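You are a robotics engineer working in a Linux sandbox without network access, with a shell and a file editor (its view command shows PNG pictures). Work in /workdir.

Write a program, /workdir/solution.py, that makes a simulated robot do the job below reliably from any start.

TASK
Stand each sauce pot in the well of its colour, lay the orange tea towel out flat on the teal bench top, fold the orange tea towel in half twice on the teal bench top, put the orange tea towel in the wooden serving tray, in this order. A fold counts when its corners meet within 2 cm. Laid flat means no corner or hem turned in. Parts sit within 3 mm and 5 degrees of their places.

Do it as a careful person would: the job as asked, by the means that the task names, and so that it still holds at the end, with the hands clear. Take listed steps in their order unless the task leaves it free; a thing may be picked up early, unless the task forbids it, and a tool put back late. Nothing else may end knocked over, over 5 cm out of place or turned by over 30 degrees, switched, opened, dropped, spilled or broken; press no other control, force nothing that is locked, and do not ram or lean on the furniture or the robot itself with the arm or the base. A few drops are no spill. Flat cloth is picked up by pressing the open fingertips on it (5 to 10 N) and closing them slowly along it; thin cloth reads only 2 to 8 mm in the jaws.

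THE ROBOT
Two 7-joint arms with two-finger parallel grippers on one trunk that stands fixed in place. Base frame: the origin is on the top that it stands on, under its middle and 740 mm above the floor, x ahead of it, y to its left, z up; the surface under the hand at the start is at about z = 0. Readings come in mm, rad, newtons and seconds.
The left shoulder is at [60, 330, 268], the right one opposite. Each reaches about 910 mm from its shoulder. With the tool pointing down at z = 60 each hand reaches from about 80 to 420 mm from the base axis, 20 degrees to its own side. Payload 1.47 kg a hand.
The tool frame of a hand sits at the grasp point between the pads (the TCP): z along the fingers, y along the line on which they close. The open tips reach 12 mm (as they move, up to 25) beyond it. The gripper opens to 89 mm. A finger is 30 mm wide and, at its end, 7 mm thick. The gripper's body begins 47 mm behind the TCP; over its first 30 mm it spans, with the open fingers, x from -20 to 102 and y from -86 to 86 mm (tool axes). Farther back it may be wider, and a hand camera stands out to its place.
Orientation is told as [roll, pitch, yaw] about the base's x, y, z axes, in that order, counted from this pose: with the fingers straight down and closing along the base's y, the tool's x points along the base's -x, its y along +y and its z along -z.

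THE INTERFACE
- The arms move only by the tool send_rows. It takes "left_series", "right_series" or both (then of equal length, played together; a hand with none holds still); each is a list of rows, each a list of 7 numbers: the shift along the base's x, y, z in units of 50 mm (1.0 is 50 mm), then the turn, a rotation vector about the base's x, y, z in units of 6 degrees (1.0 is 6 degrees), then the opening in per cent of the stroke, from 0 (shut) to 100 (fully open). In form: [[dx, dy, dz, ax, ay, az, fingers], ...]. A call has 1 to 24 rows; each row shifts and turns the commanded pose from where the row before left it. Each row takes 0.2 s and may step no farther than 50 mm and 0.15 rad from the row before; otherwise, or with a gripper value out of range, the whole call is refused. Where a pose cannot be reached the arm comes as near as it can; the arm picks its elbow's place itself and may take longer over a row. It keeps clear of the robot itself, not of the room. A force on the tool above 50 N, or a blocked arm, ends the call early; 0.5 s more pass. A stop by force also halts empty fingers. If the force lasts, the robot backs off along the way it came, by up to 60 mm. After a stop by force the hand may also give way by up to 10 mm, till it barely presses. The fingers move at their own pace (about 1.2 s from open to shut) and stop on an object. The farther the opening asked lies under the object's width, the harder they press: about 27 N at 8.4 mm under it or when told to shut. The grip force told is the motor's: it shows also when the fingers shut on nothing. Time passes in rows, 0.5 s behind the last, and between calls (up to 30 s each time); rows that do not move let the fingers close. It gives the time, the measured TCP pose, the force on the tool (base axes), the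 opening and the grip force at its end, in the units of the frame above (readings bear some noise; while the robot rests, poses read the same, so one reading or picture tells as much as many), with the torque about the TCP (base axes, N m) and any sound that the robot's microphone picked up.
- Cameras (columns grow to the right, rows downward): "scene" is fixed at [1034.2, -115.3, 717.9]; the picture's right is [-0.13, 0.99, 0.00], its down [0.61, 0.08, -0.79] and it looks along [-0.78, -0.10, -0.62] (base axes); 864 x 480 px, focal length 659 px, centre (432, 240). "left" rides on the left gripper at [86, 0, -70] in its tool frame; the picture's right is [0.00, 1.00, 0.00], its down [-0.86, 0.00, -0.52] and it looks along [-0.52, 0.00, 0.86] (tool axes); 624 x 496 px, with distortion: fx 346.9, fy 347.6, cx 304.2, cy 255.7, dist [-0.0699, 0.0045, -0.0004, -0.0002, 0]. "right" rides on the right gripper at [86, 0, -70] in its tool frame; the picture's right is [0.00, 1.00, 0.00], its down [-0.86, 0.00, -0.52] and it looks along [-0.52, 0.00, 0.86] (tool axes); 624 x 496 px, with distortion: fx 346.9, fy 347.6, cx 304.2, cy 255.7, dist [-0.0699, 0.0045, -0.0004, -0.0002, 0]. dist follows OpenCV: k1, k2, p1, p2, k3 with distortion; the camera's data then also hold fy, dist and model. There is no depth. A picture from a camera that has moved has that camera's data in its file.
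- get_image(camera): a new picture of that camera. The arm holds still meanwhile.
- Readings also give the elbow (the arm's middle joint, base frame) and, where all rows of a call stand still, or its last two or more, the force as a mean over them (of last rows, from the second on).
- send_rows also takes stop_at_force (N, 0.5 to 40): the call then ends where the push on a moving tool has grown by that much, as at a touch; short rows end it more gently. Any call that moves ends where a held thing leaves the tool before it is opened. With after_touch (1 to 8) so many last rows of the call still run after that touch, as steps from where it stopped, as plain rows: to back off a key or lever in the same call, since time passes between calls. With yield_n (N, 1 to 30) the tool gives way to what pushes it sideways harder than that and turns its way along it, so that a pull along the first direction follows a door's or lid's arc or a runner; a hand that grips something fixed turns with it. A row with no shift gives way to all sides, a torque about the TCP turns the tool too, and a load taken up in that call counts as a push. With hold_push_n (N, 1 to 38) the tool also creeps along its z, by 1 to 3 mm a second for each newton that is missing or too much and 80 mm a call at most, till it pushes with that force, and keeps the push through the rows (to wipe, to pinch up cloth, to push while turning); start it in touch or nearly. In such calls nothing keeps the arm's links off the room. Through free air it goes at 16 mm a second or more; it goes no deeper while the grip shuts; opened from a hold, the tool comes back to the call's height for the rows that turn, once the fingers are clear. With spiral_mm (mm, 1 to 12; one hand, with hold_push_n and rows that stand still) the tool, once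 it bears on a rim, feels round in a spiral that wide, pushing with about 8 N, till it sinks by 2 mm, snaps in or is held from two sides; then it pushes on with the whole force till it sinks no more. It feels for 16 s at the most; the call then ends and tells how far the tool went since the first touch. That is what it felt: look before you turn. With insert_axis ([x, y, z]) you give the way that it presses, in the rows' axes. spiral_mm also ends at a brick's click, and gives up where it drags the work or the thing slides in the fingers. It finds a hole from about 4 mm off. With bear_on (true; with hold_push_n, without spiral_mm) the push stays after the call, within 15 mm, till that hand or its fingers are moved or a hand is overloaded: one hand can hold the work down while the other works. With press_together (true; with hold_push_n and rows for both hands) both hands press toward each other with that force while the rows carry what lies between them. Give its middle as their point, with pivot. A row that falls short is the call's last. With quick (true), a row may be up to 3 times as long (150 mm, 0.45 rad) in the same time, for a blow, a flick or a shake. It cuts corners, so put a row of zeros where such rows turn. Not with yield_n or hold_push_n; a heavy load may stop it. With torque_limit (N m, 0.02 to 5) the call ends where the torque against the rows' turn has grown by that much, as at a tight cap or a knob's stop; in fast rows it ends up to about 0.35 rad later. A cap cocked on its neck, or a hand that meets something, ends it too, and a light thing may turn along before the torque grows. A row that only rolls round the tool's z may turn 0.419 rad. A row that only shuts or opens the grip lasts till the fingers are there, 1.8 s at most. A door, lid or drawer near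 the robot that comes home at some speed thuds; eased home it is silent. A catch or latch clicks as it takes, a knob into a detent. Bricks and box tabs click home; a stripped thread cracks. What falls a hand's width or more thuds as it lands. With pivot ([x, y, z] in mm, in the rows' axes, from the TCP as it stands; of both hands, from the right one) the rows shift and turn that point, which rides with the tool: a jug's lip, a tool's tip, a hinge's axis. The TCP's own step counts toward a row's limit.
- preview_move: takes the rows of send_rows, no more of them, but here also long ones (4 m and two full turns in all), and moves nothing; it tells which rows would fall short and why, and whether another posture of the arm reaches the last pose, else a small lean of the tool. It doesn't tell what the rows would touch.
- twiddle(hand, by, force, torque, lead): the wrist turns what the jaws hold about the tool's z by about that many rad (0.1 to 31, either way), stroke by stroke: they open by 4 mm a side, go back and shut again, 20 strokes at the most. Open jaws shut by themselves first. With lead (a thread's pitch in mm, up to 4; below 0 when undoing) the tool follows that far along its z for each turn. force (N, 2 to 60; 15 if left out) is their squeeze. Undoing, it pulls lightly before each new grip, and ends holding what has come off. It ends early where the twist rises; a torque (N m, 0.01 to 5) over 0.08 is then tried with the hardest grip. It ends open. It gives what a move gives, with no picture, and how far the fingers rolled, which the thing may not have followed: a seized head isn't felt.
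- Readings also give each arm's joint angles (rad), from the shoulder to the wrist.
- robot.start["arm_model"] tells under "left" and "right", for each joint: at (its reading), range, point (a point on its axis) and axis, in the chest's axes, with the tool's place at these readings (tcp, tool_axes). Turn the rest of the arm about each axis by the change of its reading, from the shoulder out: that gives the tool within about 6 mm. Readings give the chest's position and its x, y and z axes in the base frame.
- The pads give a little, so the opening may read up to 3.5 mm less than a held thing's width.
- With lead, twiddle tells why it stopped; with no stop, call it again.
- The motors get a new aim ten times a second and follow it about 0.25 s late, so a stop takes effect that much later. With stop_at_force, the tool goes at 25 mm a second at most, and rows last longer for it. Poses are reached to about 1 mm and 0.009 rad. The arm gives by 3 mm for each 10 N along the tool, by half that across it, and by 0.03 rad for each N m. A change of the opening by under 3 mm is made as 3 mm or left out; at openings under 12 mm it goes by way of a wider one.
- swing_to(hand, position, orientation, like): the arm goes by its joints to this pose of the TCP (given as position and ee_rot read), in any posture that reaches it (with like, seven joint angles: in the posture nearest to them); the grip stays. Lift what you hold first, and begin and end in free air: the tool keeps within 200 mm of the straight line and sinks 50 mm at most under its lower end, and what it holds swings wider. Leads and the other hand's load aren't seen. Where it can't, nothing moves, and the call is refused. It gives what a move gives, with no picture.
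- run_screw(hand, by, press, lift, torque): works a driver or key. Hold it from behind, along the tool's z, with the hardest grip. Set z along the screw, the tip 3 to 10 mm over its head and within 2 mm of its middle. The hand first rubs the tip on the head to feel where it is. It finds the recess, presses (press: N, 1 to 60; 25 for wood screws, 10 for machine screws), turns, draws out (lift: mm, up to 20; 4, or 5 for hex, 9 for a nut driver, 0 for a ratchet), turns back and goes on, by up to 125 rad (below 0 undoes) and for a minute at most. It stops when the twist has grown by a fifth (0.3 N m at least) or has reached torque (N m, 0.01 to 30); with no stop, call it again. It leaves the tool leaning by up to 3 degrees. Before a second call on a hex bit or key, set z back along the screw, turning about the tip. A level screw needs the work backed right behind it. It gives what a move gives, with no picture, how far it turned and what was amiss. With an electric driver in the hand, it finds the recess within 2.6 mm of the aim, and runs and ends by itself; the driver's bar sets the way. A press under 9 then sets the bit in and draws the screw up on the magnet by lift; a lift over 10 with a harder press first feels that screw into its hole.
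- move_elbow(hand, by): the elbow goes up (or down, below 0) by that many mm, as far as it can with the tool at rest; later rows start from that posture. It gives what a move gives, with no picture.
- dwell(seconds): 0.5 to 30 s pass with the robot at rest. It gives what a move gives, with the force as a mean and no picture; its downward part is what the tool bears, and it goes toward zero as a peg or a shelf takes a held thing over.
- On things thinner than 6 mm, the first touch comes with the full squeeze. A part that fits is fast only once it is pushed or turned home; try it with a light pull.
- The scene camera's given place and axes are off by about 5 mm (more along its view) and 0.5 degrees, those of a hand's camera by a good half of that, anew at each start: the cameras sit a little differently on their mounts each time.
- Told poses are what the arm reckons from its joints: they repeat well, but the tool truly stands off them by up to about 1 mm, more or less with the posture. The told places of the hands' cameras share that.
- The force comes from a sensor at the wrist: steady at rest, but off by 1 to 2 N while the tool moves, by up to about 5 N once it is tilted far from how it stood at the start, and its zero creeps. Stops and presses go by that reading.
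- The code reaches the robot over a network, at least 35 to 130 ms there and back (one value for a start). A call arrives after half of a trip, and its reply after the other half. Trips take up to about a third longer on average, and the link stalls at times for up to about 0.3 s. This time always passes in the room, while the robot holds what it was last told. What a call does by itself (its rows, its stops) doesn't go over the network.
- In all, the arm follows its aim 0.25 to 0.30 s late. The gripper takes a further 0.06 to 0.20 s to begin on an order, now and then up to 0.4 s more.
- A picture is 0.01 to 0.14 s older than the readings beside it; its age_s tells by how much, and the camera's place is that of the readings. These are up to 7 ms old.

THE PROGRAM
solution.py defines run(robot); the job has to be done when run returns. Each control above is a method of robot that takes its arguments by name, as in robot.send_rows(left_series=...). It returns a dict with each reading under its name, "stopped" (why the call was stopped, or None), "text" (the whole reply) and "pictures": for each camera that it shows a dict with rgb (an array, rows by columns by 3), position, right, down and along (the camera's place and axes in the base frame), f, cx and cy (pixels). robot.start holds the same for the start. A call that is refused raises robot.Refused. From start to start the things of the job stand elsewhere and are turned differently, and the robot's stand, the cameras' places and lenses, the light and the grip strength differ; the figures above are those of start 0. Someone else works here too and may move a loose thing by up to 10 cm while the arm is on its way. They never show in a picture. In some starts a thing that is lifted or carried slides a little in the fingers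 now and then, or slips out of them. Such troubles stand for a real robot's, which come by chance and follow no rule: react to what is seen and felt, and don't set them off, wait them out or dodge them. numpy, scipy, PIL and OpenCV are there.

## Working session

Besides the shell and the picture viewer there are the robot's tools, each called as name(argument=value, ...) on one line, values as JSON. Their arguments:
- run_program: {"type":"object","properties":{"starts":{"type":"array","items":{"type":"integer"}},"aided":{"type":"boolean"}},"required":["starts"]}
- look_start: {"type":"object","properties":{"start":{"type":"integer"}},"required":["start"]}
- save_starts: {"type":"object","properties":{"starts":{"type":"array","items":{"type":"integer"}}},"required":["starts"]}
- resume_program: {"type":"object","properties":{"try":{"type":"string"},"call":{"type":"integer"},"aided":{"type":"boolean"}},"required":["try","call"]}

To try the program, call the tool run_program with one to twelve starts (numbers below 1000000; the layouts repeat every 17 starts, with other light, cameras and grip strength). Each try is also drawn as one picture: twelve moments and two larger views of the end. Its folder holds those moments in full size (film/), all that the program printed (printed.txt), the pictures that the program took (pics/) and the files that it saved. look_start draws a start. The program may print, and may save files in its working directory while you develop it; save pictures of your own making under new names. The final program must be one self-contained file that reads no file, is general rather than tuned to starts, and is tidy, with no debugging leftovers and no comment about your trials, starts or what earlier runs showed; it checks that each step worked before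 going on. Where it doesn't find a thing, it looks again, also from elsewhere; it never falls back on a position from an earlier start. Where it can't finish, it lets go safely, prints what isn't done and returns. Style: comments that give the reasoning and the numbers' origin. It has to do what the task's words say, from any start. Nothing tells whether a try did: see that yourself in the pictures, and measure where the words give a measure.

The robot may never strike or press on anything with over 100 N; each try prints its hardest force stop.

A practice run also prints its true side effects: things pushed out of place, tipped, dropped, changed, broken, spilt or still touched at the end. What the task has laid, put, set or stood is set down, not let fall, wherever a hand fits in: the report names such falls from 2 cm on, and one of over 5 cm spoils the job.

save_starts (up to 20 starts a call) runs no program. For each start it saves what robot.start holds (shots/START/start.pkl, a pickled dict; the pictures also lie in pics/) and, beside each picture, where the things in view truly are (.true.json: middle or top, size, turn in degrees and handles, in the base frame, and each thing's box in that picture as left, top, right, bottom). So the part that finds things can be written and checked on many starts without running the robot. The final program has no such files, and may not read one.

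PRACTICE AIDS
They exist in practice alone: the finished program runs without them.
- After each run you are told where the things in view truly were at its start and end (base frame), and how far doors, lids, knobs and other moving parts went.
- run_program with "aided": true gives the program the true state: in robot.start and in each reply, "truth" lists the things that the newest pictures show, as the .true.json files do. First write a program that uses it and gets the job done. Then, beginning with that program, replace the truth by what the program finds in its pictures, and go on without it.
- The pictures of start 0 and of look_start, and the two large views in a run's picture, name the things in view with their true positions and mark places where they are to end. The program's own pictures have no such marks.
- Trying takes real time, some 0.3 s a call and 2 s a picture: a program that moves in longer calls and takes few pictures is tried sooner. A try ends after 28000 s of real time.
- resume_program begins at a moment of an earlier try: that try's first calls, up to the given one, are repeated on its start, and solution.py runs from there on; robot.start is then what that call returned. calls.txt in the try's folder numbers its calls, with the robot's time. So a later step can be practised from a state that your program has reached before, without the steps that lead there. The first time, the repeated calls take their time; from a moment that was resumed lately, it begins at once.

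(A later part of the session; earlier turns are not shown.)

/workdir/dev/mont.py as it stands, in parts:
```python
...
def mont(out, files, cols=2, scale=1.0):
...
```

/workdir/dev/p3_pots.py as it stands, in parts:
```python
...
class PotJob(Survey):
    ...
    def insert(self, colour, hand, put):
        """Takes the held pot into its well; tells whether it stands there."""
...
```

View /workdir/v/a.png

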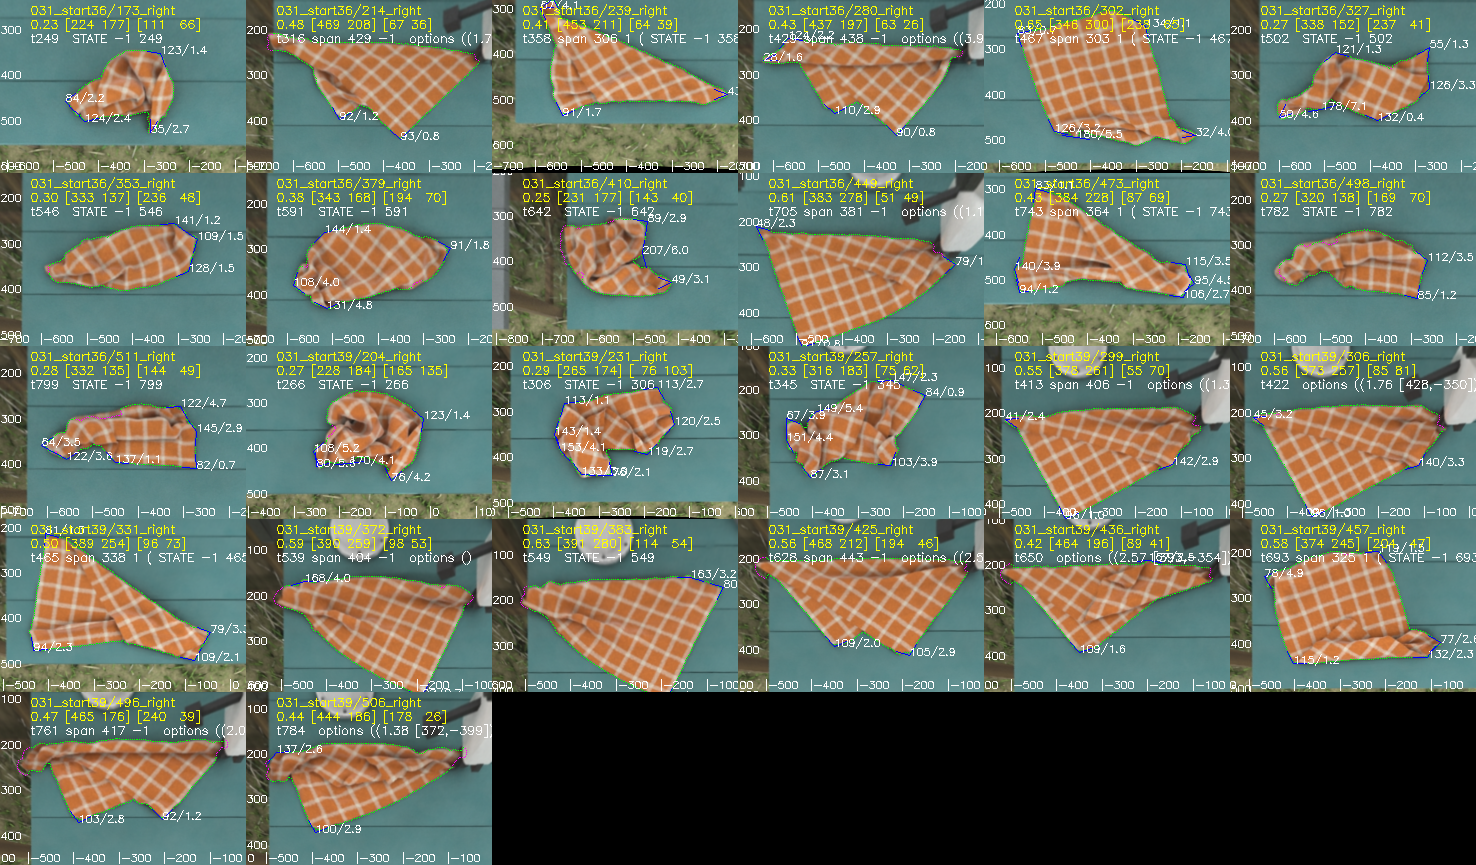

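View /workdir/v/b.png

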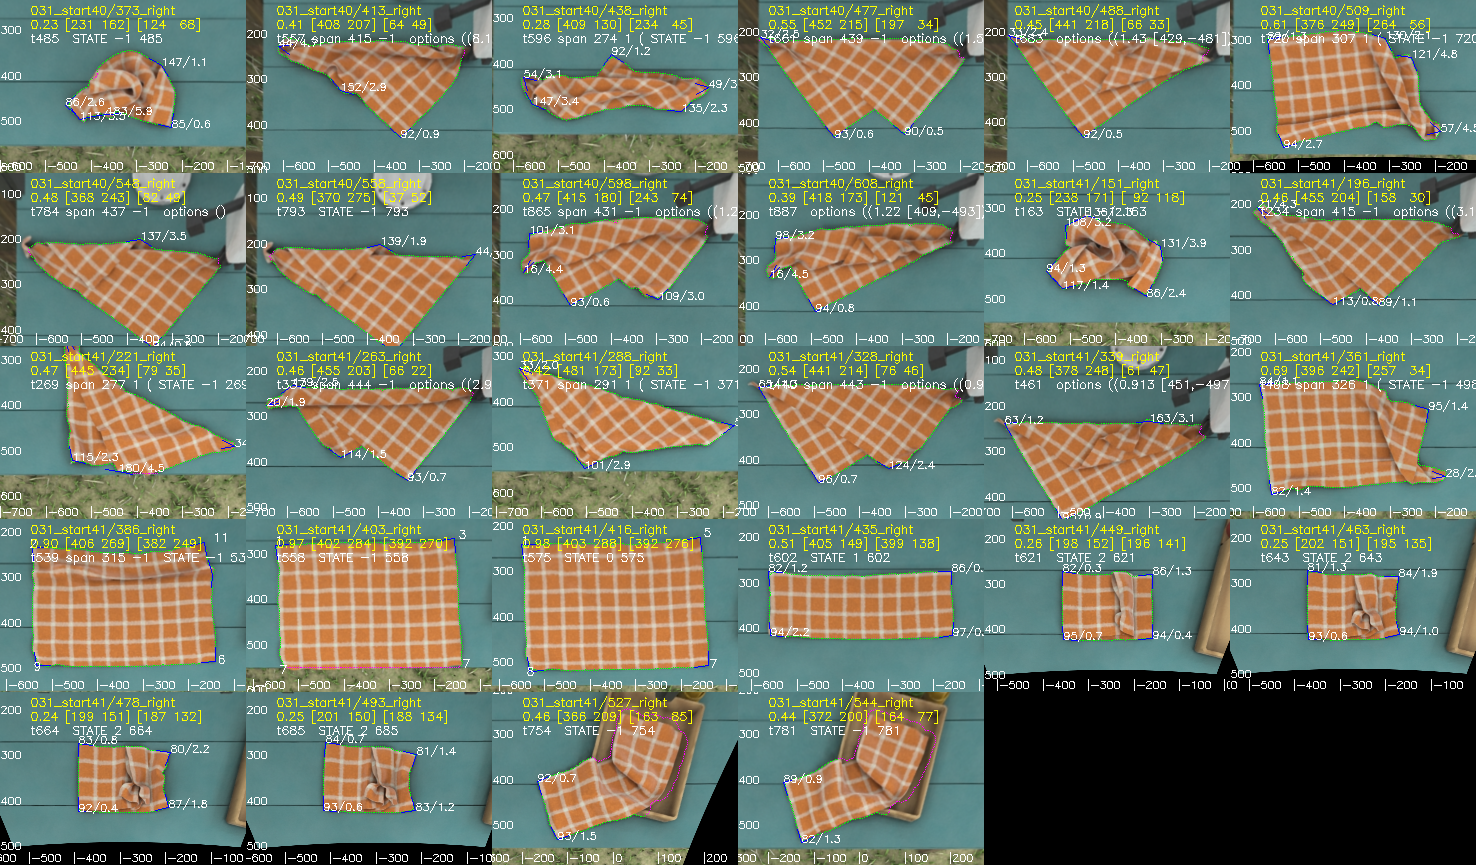

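View /workdir/v/c.png

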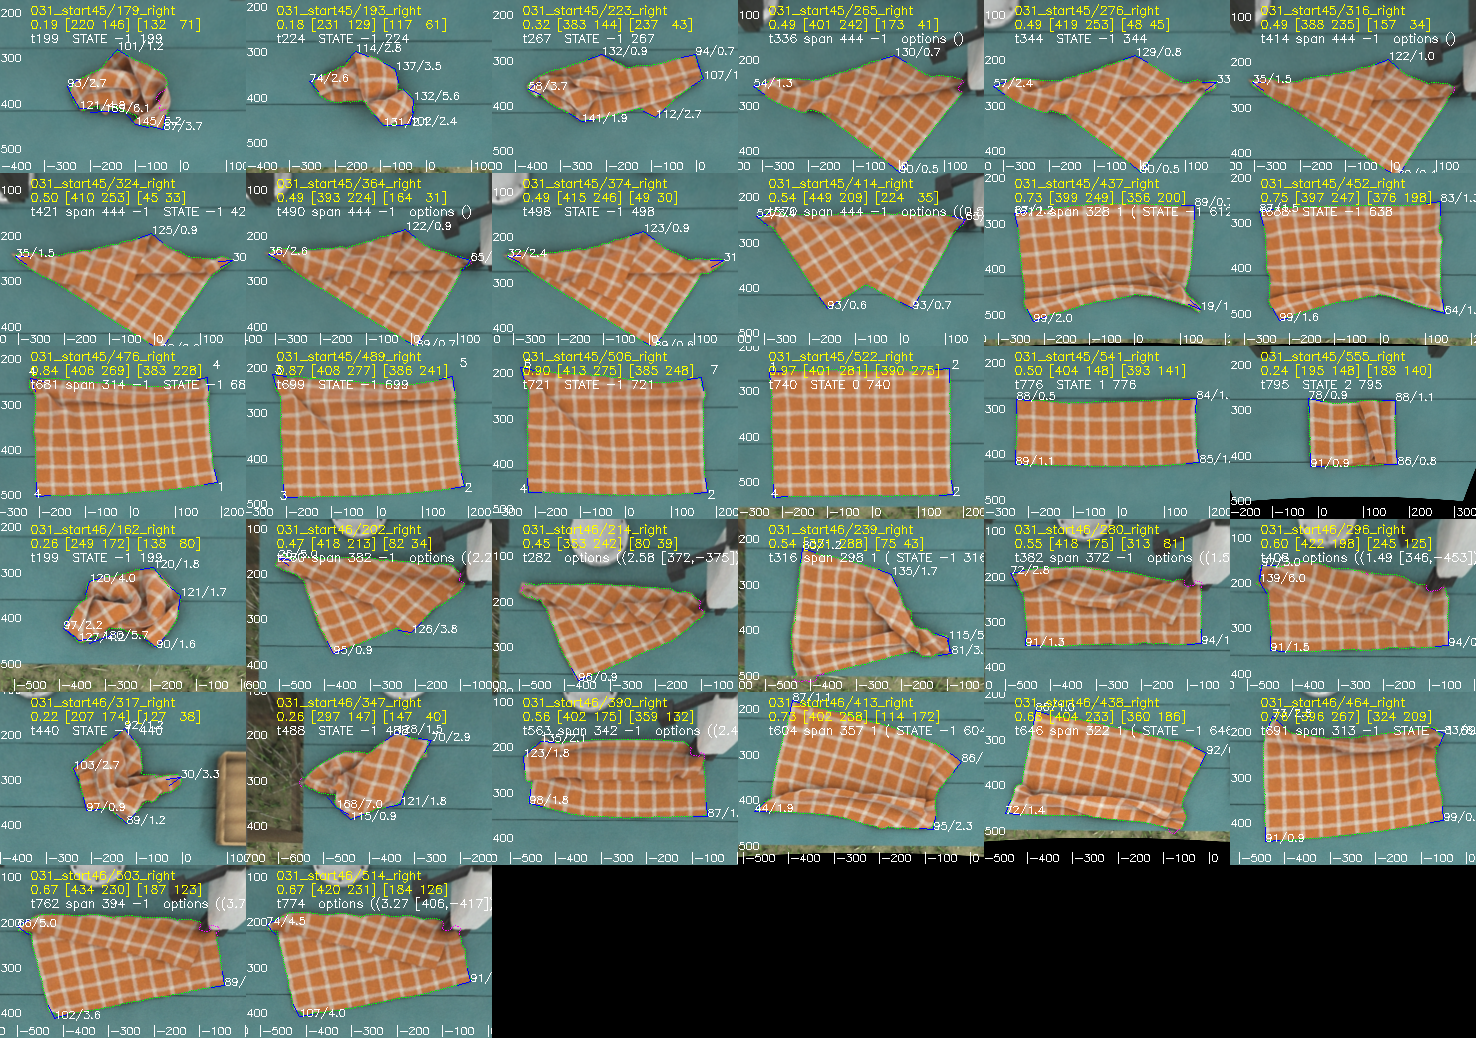

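View /workdir/v/d.png

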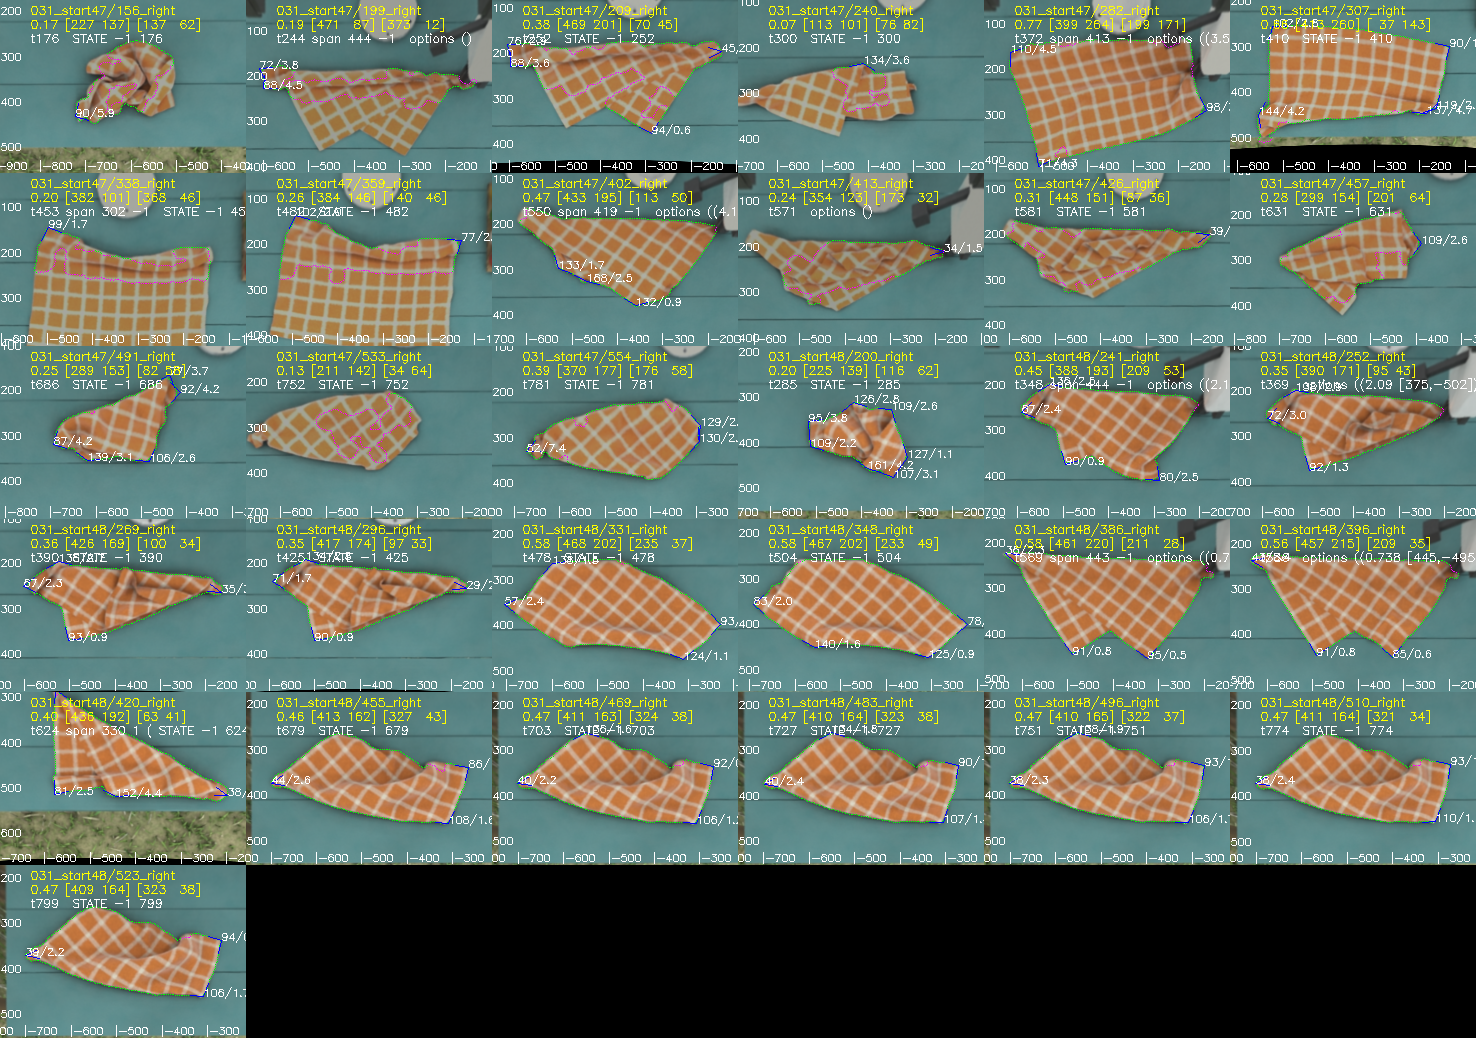

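```bash
cd /workdir; ls runs/030_start17 runs/031_start38 | head -30; for r in 022 023 024 025 026 027 028 029 030; do echo "== $r"; grep -vE "^   (swivel|ELBOW)|^  pic|^done" runs/${r}_start17/log.txt | cut -c1-210 | head -24; done
```

```text
runs/030_start17:
calls.txt
film
film.png
log.txt
pics
printed.txt
solution.py

runs/031_start38:
calls.txt
film
film.png
log.txt
pics
printed.txt
solution.py
== 022
area 1 [392,-407] 52 43
C  #1 [[441,-211,4],[445,-596,14],[445,-606,1],[438,-211,1]] (39.8 88.9)
pin left [429,-235] -90 40 7 0 0 -> [431,-236,3] 3.1 718
C  #2 [[429,-213,40],[447,-586,14],[446,-596,1],[429,-223,36]] (3.1 88.9)
pin right [429,-578] -90 40 7 -10 0 -> [429,-578,2] 2.7 740
C  #3 [[477,-220,2],[426,-587,39],[433,-587,27],[467,-219,1]] (40.6 2.7)
pin left [421,-350] -90 60 12 0 0 -> [422,-361,8] 3.5 761
   OFF 30 left [418,-349,55] [418,-353,68] 90.1 [-17.7,-9.2]
C  #4 [[477,-245,1],[482,-587,17],[485,-582,1],[465,-239,1]] (3.1 39.8)
   OFF 32 left [419,-352,30] [418,-349,17] 90.1 [-17.4,-9.1]
   OFF 35 left [456,-348,98] [457,-351,107] 90 [-20.7,-12.1]
pin right [421,-470] -90 60 7 -10 0 -> [421,-470,3] 3.1 791
C  #5 [[494,-223,1],[483,-563,5],[474,-594,1],[484,-223,1]] (40.2 2)
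RES end #6 [[496,-218,1],[503,-589,7],[489,-602,1],[484,-219,1]] [12,371,19,383] 0.47 27 [388,147] [15.8,14.4,5.4,13.1] 808
== 023
area 1 [392,-407] 52 43
pin right [376,-589] 0.58 40 7 0 20 -> [377,-570,2] 6.2 715
C up #1 [[441,-212,4],[432,-556,100],[419,-562,77],[438,-211,1]] (39.8 6.2)
   UNREACHABLE ((right ([376,-488,116] [375,-435,130] [375,-378,130] [374,-324,116] [374,-280,88])))
C over #2 [[441,-212,4],[432,-556,100],[419,-562,77],[438,-211,1]] (39.8 6.2)
   UNREACHABLE ((right ([373,-252,51] [373,-242,9])))
C down #3 [[441,-212,4],[432,-556,100],[418,-562,77],[438,-211,1]] (39.8 6.2)
C open #4 [[441,-212,4],[438,-601,13],[445,-604,1],[438,-211,1]] (39.8 32.4)
C end #6 [[441,-212,4],[438,-601,13],[445,-604,1],[438,-211,1]] (39.8 88.9)
== 024
area 1 [392,-407] 52 43
pin right [376,-589] 181 40 7 0 -20 -> [376,-571,2] 6.6 714
C up #1 [[441,-211,4],[433,-556,99],[420,-562,76],[438,-211,1]] (39.8 6.6)
C over #2 [[440,-212,4],[432,-306,103],[419,-312,80],[438,-211,1]] (39.8 6.6)
C down #3 [[442,-204,2],[436,-260,29],[433,-264,8],[440,-202,1]] (39.8 6.6)
C open #4 [[442,-203,3],[439,-263,33],[434,-265,8],[440,-202,1]] (39.8 32)
C end #6 [[440,-180,4],[441,-236,30],[438,-241,8],[439,-179,1]] (39.8 88.9)
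== 025
area 1 [392,-407] 52 43
pin right [376,-589] 181 40 7 0 -20 -> [377,-571,2] 6.2 712
C end #2 [[441,-212,4],[444,-212,5],[437,-216,21],[439,-211,1]] (39.8 88.5)
crease [378,-408] [0.02,-1.0]
pin right [378,-390] -179 50 7 0 -25 -> [381,-364,4] 3.5 729
C hang #3 [[399,-227,30],[392,-225,44],[410,-202,57],[391,-243,27]] (39.8 3.5)
C down #4 [[416,-215,1],[403,-219,6],[423,-233,21],[404,-217,1]] (39.8 3.5)
C end #6 [[416,-216,1],[403,-221,6],[423,-234,21],[404,-218,1]] (39.8 88.5)
crease [391,-423] [0.21,-0.98]
pin right [387,-406] -168 50 7 0 -25 -> [384,-382,4] 3.9 750
C hang #7 [[372,-231,20],[367,-225,37],[388,-206,56],[361,-248,20]] (39.8 3.1)
C down #8 [[394,-223,1],[399,-231,10],[429,-246,18],[380,-265,1]] (39.8 3.1)
C end #10 [[394,-223,1],[398,-231,11],[429,-245,18],[380,-265,1]] (39.8 88.9)
== 026
area 1 [392,-407] 52 43
pin right [372,-587] 180 40 7 0 -20 -> [374,-568,2] 6.6 713
C pre #1 [[439,-214,5],[436,-277,32],[436,-279,9],[437,-214,1]] (39.8 6.2)
C open #2 [[440,-214,4],[440,-221,24],[437,-254,37],[438,-213,1]] (39.8 43.7)
pin right [376,-229] 182 50 7 0 25 -> [380,-252,3] 7 730
C hang #4 [[442,-370,206],[453,-385,221],[440,-418,221],[438,-367,204]] (39.8 7)
C down #5 [[440,-258,17],[446,-260,32],[441,-298,38],[437,-254,14]] (39.8 7)
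pin right [379,-255] 177 50 7 0 25 -> [381,-280,3] 13.7 749
C hang #7 [[431,-391,214],[444,-406,221],[439,-440,226],[417,-398,68]] (39.8 13.3)
C down #8 [[439,-286,15],[445,-289,22],[446,-322,44],[405,-408,11]] (39.8 13.3)
C end #10 [[445,-281,1],[454,-285,1],[451,-284,12],[405,-409,11]] (39.8 88.9)
== 027
area 1 [392,-407] 52 43
RES start #1 [[441,-211,4],[445,-596,14],[445,-606,1],[438,-211,1]] [3,385,10,395] 0.52 14 [400,148] [11.1,9.7,2.7,3.8] 707
pin right [416,-559] 91.2 40 7 0 0 -> [419,-561,3] 2.3 720
pin left [410,-250] 91.2 40 7 0 0 -> [413,-252,3] 2.3 729
  span 314 1 (2.3 2.3) 734
  scene 15 {318 [[407,-196,289],[413,-577,302],[383,-589,76],[373,-208,74]] 0.08}
  lay 30 20 (0.281 0.176)
RES (True 1 1 45 38 40 0 14) #4 [[550,-194,1],[559,-568,1],[306,-588,1],[301,-199,4]] [249,374,254,389] 0.91 27 [405,253] [1.2,9.5,12.9,10.4] 751
pin right [313,-539] 90 40 7 -0 -0 -> [315,-542,2] 0 761
pin left [313,-234] 90 40 7 -0 -0 -> [312,-237,2] 2.3 772
   STOP 38 stopped in row 2 (right hand): the held thing left the tool; the commanded pose is now the measured one
RES (False -1 -1 50 14 40 0 14) #5 [[544,-176,1],[551,-550,1],[298,-583,1],[279,-195,1]] [266,374,255,388] 0.92 17 [399,274] [11.6,6.0,16.6,11.4] 782
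pin right [301,-530] 92.6 40 7 -0 -0 -> [301,-531,2] 0 796
pin left [287,-232] 92.6 40 7 -0 -0 -> [287,-235,2] 2.7 808
   STOP 54 stopped in row 2 (right hand): the held thing left the tool; the commanded pose is now the measured one
RES (False -1 1 50 14 40 0 14) #6 [[516,-156,1],[539,-530,1],[290,-577,1],[252,-192,1]] [266,375,253,387] 0.93 17 [399,277] [16.0,5.7,16.3,11.6] 819
pin right [307,-538] 95.5 30 7 -0 -0 -> [307,-538,2] 2 828
pin left [275,-211] 95.5 30 7 -0 -0 -> [275,-213,2] 2.3 836
  span 335 -1 (2.3 2) 843
  scene 73 {322 [[374,-205,79],[392,-591,68],[391,-600,310],[379,-224,286]] 0.14}
  lay 0 0 (0.472 0.0551)
RES (True -1 -1 35 30 30 0 14) #8 [[425,-203,1],[487,-572,1],[247,-597,4],[231,-213,1]] [194,374,241,384] 0.89 20 [402,253] [5.1,18.9,17.1,11.0] 862
== 028
area 1 [392,-407] 52 43
close #1
[[441,-211,4],[445,-596,14],[445,-606,1],[438,-211,1]] 708
C pressed #2 [[441,-211,4],[450,-604,1],[445,-606,1],[438,-211,1]] (39.8 5.5)
close #3
[[441,-211,4],[448,-601,10],[445,-606,1],[438,-211,1]] 722
C pressed #4 [[441,-212,4],[452,-605,1],[448,-607,0],[439,-211,1]] (39.8 5.1)
   OFF 18 right [440,-598,84] [443,-600,95] 225 [0.0,0.0]
close #5
[[441,-212,4],[450,-602,10],[447,-607,1],[438,-211,1]] 740
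C  #6 [[441,-212,4],[450,-602,10],[447,-607,1],[438,-211,1]] (39.8 88.9)
== 029
area 1 [392,-407] 52 43
pin right [374,-588] 180 40 7 0 -20 -> [375,-570,2] 6.6 714
C pre #1 [[440,-212,5],[438,-279,30],[435,-280,8],[438,-212,1]] (39.8 6.6)
C open #2 [[441,-212,5],[441,-229,31],[438,-251,37],[438,-211,1]] (39.8 43.7)
pin right [325,-309] -88.9 50 7 4 25 -> [353,-308,3] 10.5 734
C hang #4 [[414,-262,11],[415,-214,57],[435,-205,69],[391,-287,4]] (39.8 3.5)
pin right [335,-307] -87.8 50 7 4 25 -> [363,-307,4] 4.3 754
C hang #6 [[408,-249,26],[469,-203,66],[509,-220,81],[390,-280,24]] (39.8 3.9)
pin right [347,-302] -89.4 50 7 4 25 -> [374,-301,3] 6.2 774
C hang #8 [[453,-262,6],[419,-247,34],[440,-226,48],[423,-290,5]] (39.8 6.2)
pin right [432,-227] 172 50 7 4 25 -> [430,-254,2] 3.5 793
C hang #10 [[473,-255,1],[428,-373,209],[457,-396,233],[439,-295,1]] (39.8 3.1)
pin right [427,-269] 166 50 7 4 25 -> [421,-294,5] 5.1 812
C hang #12 [[477,-281,1],[435,-431,40],[434,-420,223],[437,-324,1]] (39.8 2)
pin right [429,-279] 160 50 7 4 25 -> [423,-302,5] 2 830
C hang #14 [[446,-471,131],[395,-484,20],[426,-494,1],[344,-363,106]] (39.8 2)
== 030
area 1 [392,-407] 52 43
pin right [374,-588] 180 40 7 0 -20 -> [376,-569,2] 6.6 712
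C pre #1 [[442,-216,5],[434,-281,33],[435,-283,9],[441,-216,1]] (39.8 6.6)
C open #2 [[444,-216,5],[440,-225,25],[438,-249,37],[441,-215,1]] (39.8 44.1)
feel [375,-300] 3 [376,-300,4] [-0.1,-0.9,3.9]
feel [375,-300] 7 [376,-300,4] [-1.1,-1.2,7.3]
feel [375,-300] 14 [377,-300,3] [-3.9,-0.8,16.5]
feel [375,-300] 22 [378,-300,3] [-4.2,0.0,18.2]
   OFF 21 right [375,-300,77] [378,-300,85] 180 [0.0,0.0]
feel [375,-450] 3 [375,-450,0] [0.8,0.1,1.8]
feel [375,-450] 7 [375,-450,0] [-1.9,1.1,8.6]
feel [375,-450] 14 [375,-450,0] [-4.1,1.7,14.1]
feel [375,-450] 22 [376,-450,0] [-5.0,2.3,21.5]
   OFF 29 right [374,-450,76] [376,-450,85] 180 [0.0,0.0]
pin right [380,-233] 180 56 14 1.5 28 -> [384,-258,3] 8.2 754
   OFF 37 right [380,-311,117] [384,-308,124] 180 [0.0,0.0]
C peel #5 [[438,-289,98],[445,-302,113],[441,-337,113],[433,-284,99]] (39.8 7.4)
   STOP 48 stopped in row 8 (right hand): the force on the tool passed its limit at 50 N (the readings are from after the
pin right [380,-246] 181 56 20 0 28 -> [385,-250,4] 14.8 767
C peel #7 [[445,-286,99],[451,-294,117],[447,-316,126],[441,-282,97]] (39.8 7)
pin right [382,-234] 181 56 7 1.5 28 -> [386,-261,4] 12.5 781
C peel #9 [[444,-296,105],[448,-299,125],[445,-334,132],[442,-293,102]] (39.8 7)
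pin right [385,-234] 181 56 7 0 28 -> [388,-261,5] 12.1 796
   OFF 73 right [386,-313,117] [389,-311,124] 180 [0.0,0.0]
```

```bash
cd /workdir; tail -22 runs/031_start38/log.txt | cut -c1-260; ls runs/031_start38/pics | grep png | tail -8; cat dev/x1.py | head -60
```

```text
TIDY drag True [1.0,0.05] 86.9 66.9 (1 0.958) 552
  pic #60 right t 572 (0.955 ([424,-369] 94 [401,292]) [296,255] [397,284] [2.1,5.5,2.1,10.7] 0.695) {8 [[299,-575,1],[271,-192,1],[544,-165,4],[567,-559,2]] 0.99}
  pic #61 right t 573 (0.954 ([421,-369] 94.1 [401,286]) [353,254] [396,281] [2.9,8.3,2.8,8.1] 0.698) {8 [[299,-575,1],[271,-192,1],[544,-165,4],[567,-559,2]] 0.99}
STATE -1 573
TIDY drag True [-1.0,-0.07] 67.2 67.2 (0.708 0.875) 573
  pic #63 right t 594 (0.978 ([355,-376] 93.4 [401,282]) [390,277] [398,280] [2.4,3.0,1.3,9.1] 1) {6 [[232,-580,1],[207,-196,1],[484,-173,4],[502,-569,5]] 0.99}
STATE -1 594
TIDY corner right [232,-578] 9.06 594
  pic #65 right t 609 (0.98 ([354,-377] 93.2 [402,282]) [394,275] [398,279] [2.4,2.6,1.1,7.3] 1) {6 [[229,-584,1],[207,-196,1],[483,-173,4],[502,-569,5]] 1}
STATE 0 609
  pinch ((left [345,-197,2] 93.6 2.9) (right [365,-561,2] 93.4 2.4)) 626
  pic #67 right t 644 (0.5 ([350,-378] 90.4 [401,149]) [396,138] [399,145] [2.08,2.94,4.32,4.26] 1) {10 [[413,-582,2],[415,-185,2],[418,-181,8],[418,-577,8]] 0.53}
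STATE 1 644
  pinch ((right [354,-544,2] 180 6.4)) 652
  pic #69 right t 663 (0.248 ([350,-282] 90 [201,145]) [193,140] [200,144] [4.85,2.7,1.43,2.1] 1) {22 [[407,-188,17],[413,-189,1],[416,-184,3],[411,-183,4]] 0.26}
STATE 2 663
TRAY right [350,-181] -180 -28.8 [290,-38,22] 13.7 663
  pinch ((right [353,-232,4] 180 6.1)) 675
  scene 410 {311 [[415,-370,257],[380,-307,194],[404,-345,255],[417,-347,251]] 0.09}
  pic #72 left t 705 (0.197 ([334,8] 46.7 [182,144]) [163,123] [179,142] [3.4,10.5,9.8,6.5] 1.66) {50 [[226,-5,18],[362,-60,7],[278,-36,7],[264,-38,7]] 0.23}
END 705 {50 [[226,-5,18],[362,-60,7],[278,-36,7],[264,-38,7]] 0.23}
done 709 40.1
414_right.png
419_right.png
433_right.png
436_right.png
446_right.png
452_right.png
456_scene.png
467_left.png
def tr(j, tag):
    seen = j.see_towel(); t = truth(j, 'towel'); C = np.array(t['own_corners'])
    LOG('RES', tag, '#%d' % j.pics, C, np.linalg.norm((C - np.roll(C, 1, 0))[:, :2], axis=1), t['lies_open'], t['top_z'], seen.box[2], seen.gaps, j.now['time'])
    return seen, C
def hem(seen, way):
    R = rectangle(*seen.box); R = R[np.argsort(-way * R[:, 0])[:2]]
    return R[np.argsort(R[:, 1])]
def rub(j, moves, push=4., n=6, gap=8.):
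    """moves: hand -> (spot, shift, yaw)"""
    for h, (p, s, y) in moves.items():
        j.gap[h] = gap
        j.travel(h, j.tips_at(h, at(p, 60), y, gap))
    j.go({h: [(at(p, 5), y)] for h, (p, s, y) in moves.items()}, 20.)
    j.send({h: [[0.] * 6 + [j.percent(h)]] * 5 + [[*at(s, 0) / 50 / n, 0, 0, 0, j.percent(h)]] * n for h, (p, s, y) in moves.items()}, hold_push_n=push)
    j.lift(list(moves), 85., 40.)
def smooth(j, seen, way, run=50., push=4.):
    a, b = hem(seen, way); e = unit(b - a); out = left_of(e) * np.sign(left_of(e)[0] * way)
    rub(j, {j.lead: (a + 24 * e - 16 * out, run * out - 6 * e, j.yaw), j.aid: (b - 24 * e - 16 * out, run * out + 6 * e, j.yaw)}, push)
def close(j, h, p, yaw, lean=0):
    j.gap[h] = STROKE
    pose = j.viewpoint(h, at(p, 2), 150, wrap(yaw - j.bearing(h, p) - 180), lean)
    j.travel(h, pose); j.look(h); LOG('close', '#%d' % j.pics)
def pin(j, hand, place, yaw, gap, push=7., tilt=0., n=4, z=10., slide=0., wait=5):
    """tilt: degrees about tool x; slide: mm along closing line (left of yaw) while closing"""
    j.gap[hand] = gap
    p0 = j.pinch_pose(hand, place, yaw, gap)
    s = 1 if abs(wrap(p0.yaw - yaw)) < 90 else -1
    pose = Pose(np.zeros(3), p0.yaw, (p0.lean[0], s * tilt))
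    pose = pose.to(at(place, z + abs(np.sin(np.radians(tilt))) * gap / 2) - tip_length(gap) * pose.axes[:, 2])
    j.travel(hand, pose.moved(65 * UP)); j.move({hand: pose}, 20.)
    gaps = np.r_[[gap] * wait, np.linspace(gap, 0, n + 1)[1:]]
    d = at(direction(yaw + 90) * slide / n / 50, 0)
    j.send({hand: [[*(d * (k >= wait)), 0., 0., 0., 100 * g / STROKE] for k, g in enumerate(gaps.tolist())]}, hold_push_n=push)
    j.gap[hand] = 0.
    LOG('pin', hand, np.array(place), yaw, gap, push, tilt, slide, '->', j.tips(hand), j.opening(hand), j.now['time'])
def corners(j, tag=''):
    j.look('scene'); t = truth(j, 'towel'); LOG('C', tag, '#%d' % j.pics, np.array(t['own_corners']), [j.opening(h) for h in HANDS]); return np.array(t['own_corners'])
def fold_end(j, hand, end, far, gap=40., inn=14., slide=20., stroke=45., zrel=9., back=34., push=7.):
    way = unit(far - end); L = dist(end, far)
    yaw = heading(way) + 90
    pin(j, hand, end + inn * way, yaw, gap, push, 0., slide=-slide)
    yaw = j.pose(hand).yaw; p = j.tips(hand)[:2]; q = far - back * way; R = dist(p, q) / 2; m = (p + q) / 2
    arc = [(at(m - R * np.cos(a) * way, zrel + 0.75 * R * np.sin(a)), yaw) for a in np.radians(np.arange(20., 181., 20.))]
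    j.go({hand: arc[:2]}, 20.); corners(j, 'up')
    j.go({hand: arc[2:7]}, 25.); corners(j, 'over')
    j.go({hand: arc[7:]}, 14.); corners(j, 'down')
    j.grip({hand: 32.}); corners(j, 'open')
    j.release([hand], stroke * way)
    return way
def fold2(j, hand, end, far, back=56., gap=40., inn=14.):
    way = unit(far - end); yaw = heading(way) + 90
    pin(j, hand, end + inn * way, yaw, gap, 7., 0., slide=-gap / 2)
    yaw = j.pose(hand).yaw; p = j.tips(hand)[:2]; q = far - back * way; R = dist(p, q) / 2; m = (p + q) / 2
    j.go({hand: [(at(m - R * np.cos(a) * way, 16 + 0.75 * R * np.sin(a)), yaw) for a in np.radians(np.arange(20., 181., 20.))]}, 25.)
    corners(j, "pre"); j.grip({hand: 44.}); corners(j, "open"); j.release([hand], gap=44.)
    return way
def by_crease(j, hand, seen, out, gap=50., inn=18., push=7., end=None, stroke=0., zrel=12.):
    mid, yaw, size = seen.box
    ax = max(direction([yaw, yaw + 90, yaw + 180, yaw + 270]), key=lambda d: d @ out)
    edge = mid + ax * ((seen.points - mid) @ ax).max()
```

```bash
cd /workdir; cat dev/o1.py dev/mont.py dev/base0.py; cat > /tmp/q.py <<'E'
import sys; sys.path.insert(0,'/workdir/dev')
from o1 import *
ims=[cv2.imread('/workdir/runs/'+f) for f in ['031_start47/pics/338_right.png','031_start47/pics/307_right.png','031_start38/pics/467_left.png','031_start41/pics/449_right.png']]
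mont('/workdir/v/a.png',ims,2)
E
python3 /tmp/q.py
```

```text
import sys, json, numpy as np, cv2, time
sys.path.insert(0,'/workdir/dev'); from mont import mont
exec(''.join(open('/workdir/dev/'+f).read() for f in ('p0_core.py','p1_see.py','p1t_see.py')))
BENCH=rectangle(np.array([200.,-100]),0,np.array([700,1400])); FAR=Tray((300,2000),0)
def load(f):
    d=json.load(open(f[:-4]+'.json')); d['rgb']=cv2.imread(f)[:,:,::-1]
    return d
def draw(f, cell=1.3, half=(190,270), bench=BENCH, tray=FAR):
    v=View(load(f)); o=Outline(v,bench,tray); draw.o=o
    mid=o.box[0] if o.found else np.array([350,-300.])
    g=Grid(mid-half,mid+half,cell)
    im=(v.sample(v.colour,at(g.xy,2)).clip(0,1)*255).astype(np.uint8)[:,:,::-1].copy()
    px=lambda p:tuple(int(round(c)) for c in g.index(p)[::-1])
    draw.px=px
    if o.found:
        for p,fr in zip(o.points[::2],o.free[::2]):
            c,r=px(p)
            if 0<=r<im.shape[0] and 0<=c<im.shape[1]: im[r,c]=(0,255,0) if fr else (255,0,255)
        for c in o.corners:
            for s in c.sides: cv2.line(im,px(c.place),px(c.place+30*s),(255,0,0),1)
            if o.share<.8: cv2.putText(im,'%.0f/%.1f'%(c.angle,c.crooked),px(c.place),0,.35,(255,255,255),1)
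        if o.share>=.8:
            for c,u in zip(o.frame,o.cuts): cv2.putText(im,'%.0f'%u,px(c),0,.4,(255,255,255),1)
        cv2.putText(im,'%.2f %s %s'%(o.share,o.box[2].round().astype(int),o.spans.min(1).round().astype(int)),(30,28),0,0.4,(0,255,255),1)
    for x in range(-200,800,100): cv2.putText(im,str(x),(0,int(g.index((x,0))[0])+4),0,.35,(255,255,255),1)
    for y in range(-900,900,100): cv2.putText(im,'|'+str(y),(int(g.index((0,y))[1])-2,im.shape[0]-4),0,.35,(255,255,255),1)
    cv2.putText(im,'/'.join([p for p in f.split('/') if p not in('runs','pics','','workdir')])[:-4],(30,14),0,0.4,(0,255,255),1)
    return im
if __name__=='__main__':
    mont(sys.argv[1],[draw(f,cell=float(sys.argv[3])) for f in sys.argv[4:]],int(sys.argv[2]))
import sys, cv2, numpy as np, os
def mont(out, files, cols=2, scale=1.0):
    ims=[]
    for f in files:
        im=cv2.imread(f) if isinstance(f,str) else f
        if scale!=1: im=cv2.resize(im,None,fx=scale,fy=scale,interpolation=cv2.INTER_AREA if scale<1 else cv2.INTER_CUBIC)
        if isinstance(f,str): cv2.putText(im,'/'.join([p for p in f.split('/') if p not in('runs','pics')])[:-4],(4,14),0,0.45,(0,255,255),1)
        ims.append(im)
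    H=max(i.shape[0] for i in ims); W=max(i.shape[1] for i in ims)
    rows=(len(ims)+cols-1)//cols
    o=np.zeros((rows*H,cols*W,3),np.uint8)
    for k,i in enumerate(ims): o[k//cols*H:k//cols*H+i.shape[0],k%cols*W:k%cols*W+i.shape[1]]=i
    cv2.imwrite(out,o)
if __name__=='__main__':
    mont(sys.argv[1],sys.argv[4:],int(sys.argv[2]),float(sys.argv[3]))
import numpy as np, cv2, time, pickle
from scipy.spatial.transform import Rotation as Rot
R0 = np.diag([-1., 1., -1.])
def rot(roll=0, pitch=0, yaw=0):
    return Rot.from_euler('xyz', [roll, pitch, yaw], degrees=True).as_matrix() @ R0
class Bot:
    def __init__(s, robot):
        s.r = robot; s.last = robot.start; s.grip = {h: min(100, robot.start[h+'_opening']/0.889) for h in ('left','right')}
        for h in s.grip:
            if s.grip[h] < 12: s.grip[h] = 0
        s.truth = robot.start.get('truth')
    def take(s, rep):
        if 'left_position' in rep: s.last = rep
        if rep.get('truth'): s.truth = rep['truth']
        return rep
    def pos(s, h): return np.array(s.last[h+'_position'], float)
    def R(s, h): return Rot.from_euler('xyz', s.last[h+'_ee_rot']).as_matrix() @ R0
    def thing(s, name):
        t = s.truth
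        if isinstance(t, dict): t = t['things']
        return [x for x in t if name in x['name']][0]
    def pic(s, cam):
        rep = s.take(s.r.get_image(camera=cam)); return rep['pictures'][cam]
    def show(s, tag=''):
        l = s.last
        print(tag, 't=%.1f'%l['time'], *[f"{h[0]}: {l[h+'_position']} {l[h+'_ee_rot']} F{l[h+'_contact_force']} o{l[h+'_opening']} g{l[h+'_gripper_force']}" for h in ('left','right')], l['stopped'], 'wall %.1f'%(time.time()-T0), flush=True)
    def go(s, step=45, n=None, turn=0.14, **kw):
        tg = {h: kw.pop(h) for h in ('left','right') if h in kw}
        plan = {}; N = 1
        for h, (p, R, g) in tg.items():
            d = np.zeros(3) if p is None else np.array(p, float) - s.pos(h)
            w = np.zeros(3) if R is None else Rot.from_matrix(R @ s.R(h).T).as_rotvec()
            if g is not None: s.grip[h] = g
            plan[h] = d, w
            N = max(N, int(np.ceil(np.linalg.norm(d)/step)), int(np.ceil(np.linalg.norm(w)/turn)))
        N = max(N, n or 1)
        k = 0
        while k < N:
            m = min(24, N-k)
            a = {h+'_series': [[*map(float, d/N/50), *map(float, np.degrees(w)/N/6), float(s.grip[h])]]*m for h, (d, w) in plan.items()}
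            rep = s.take(s.r.send_rows(**a, **kw)); k += m
            if rep['stopped']: break
        return rep
T0 = time.time()
```

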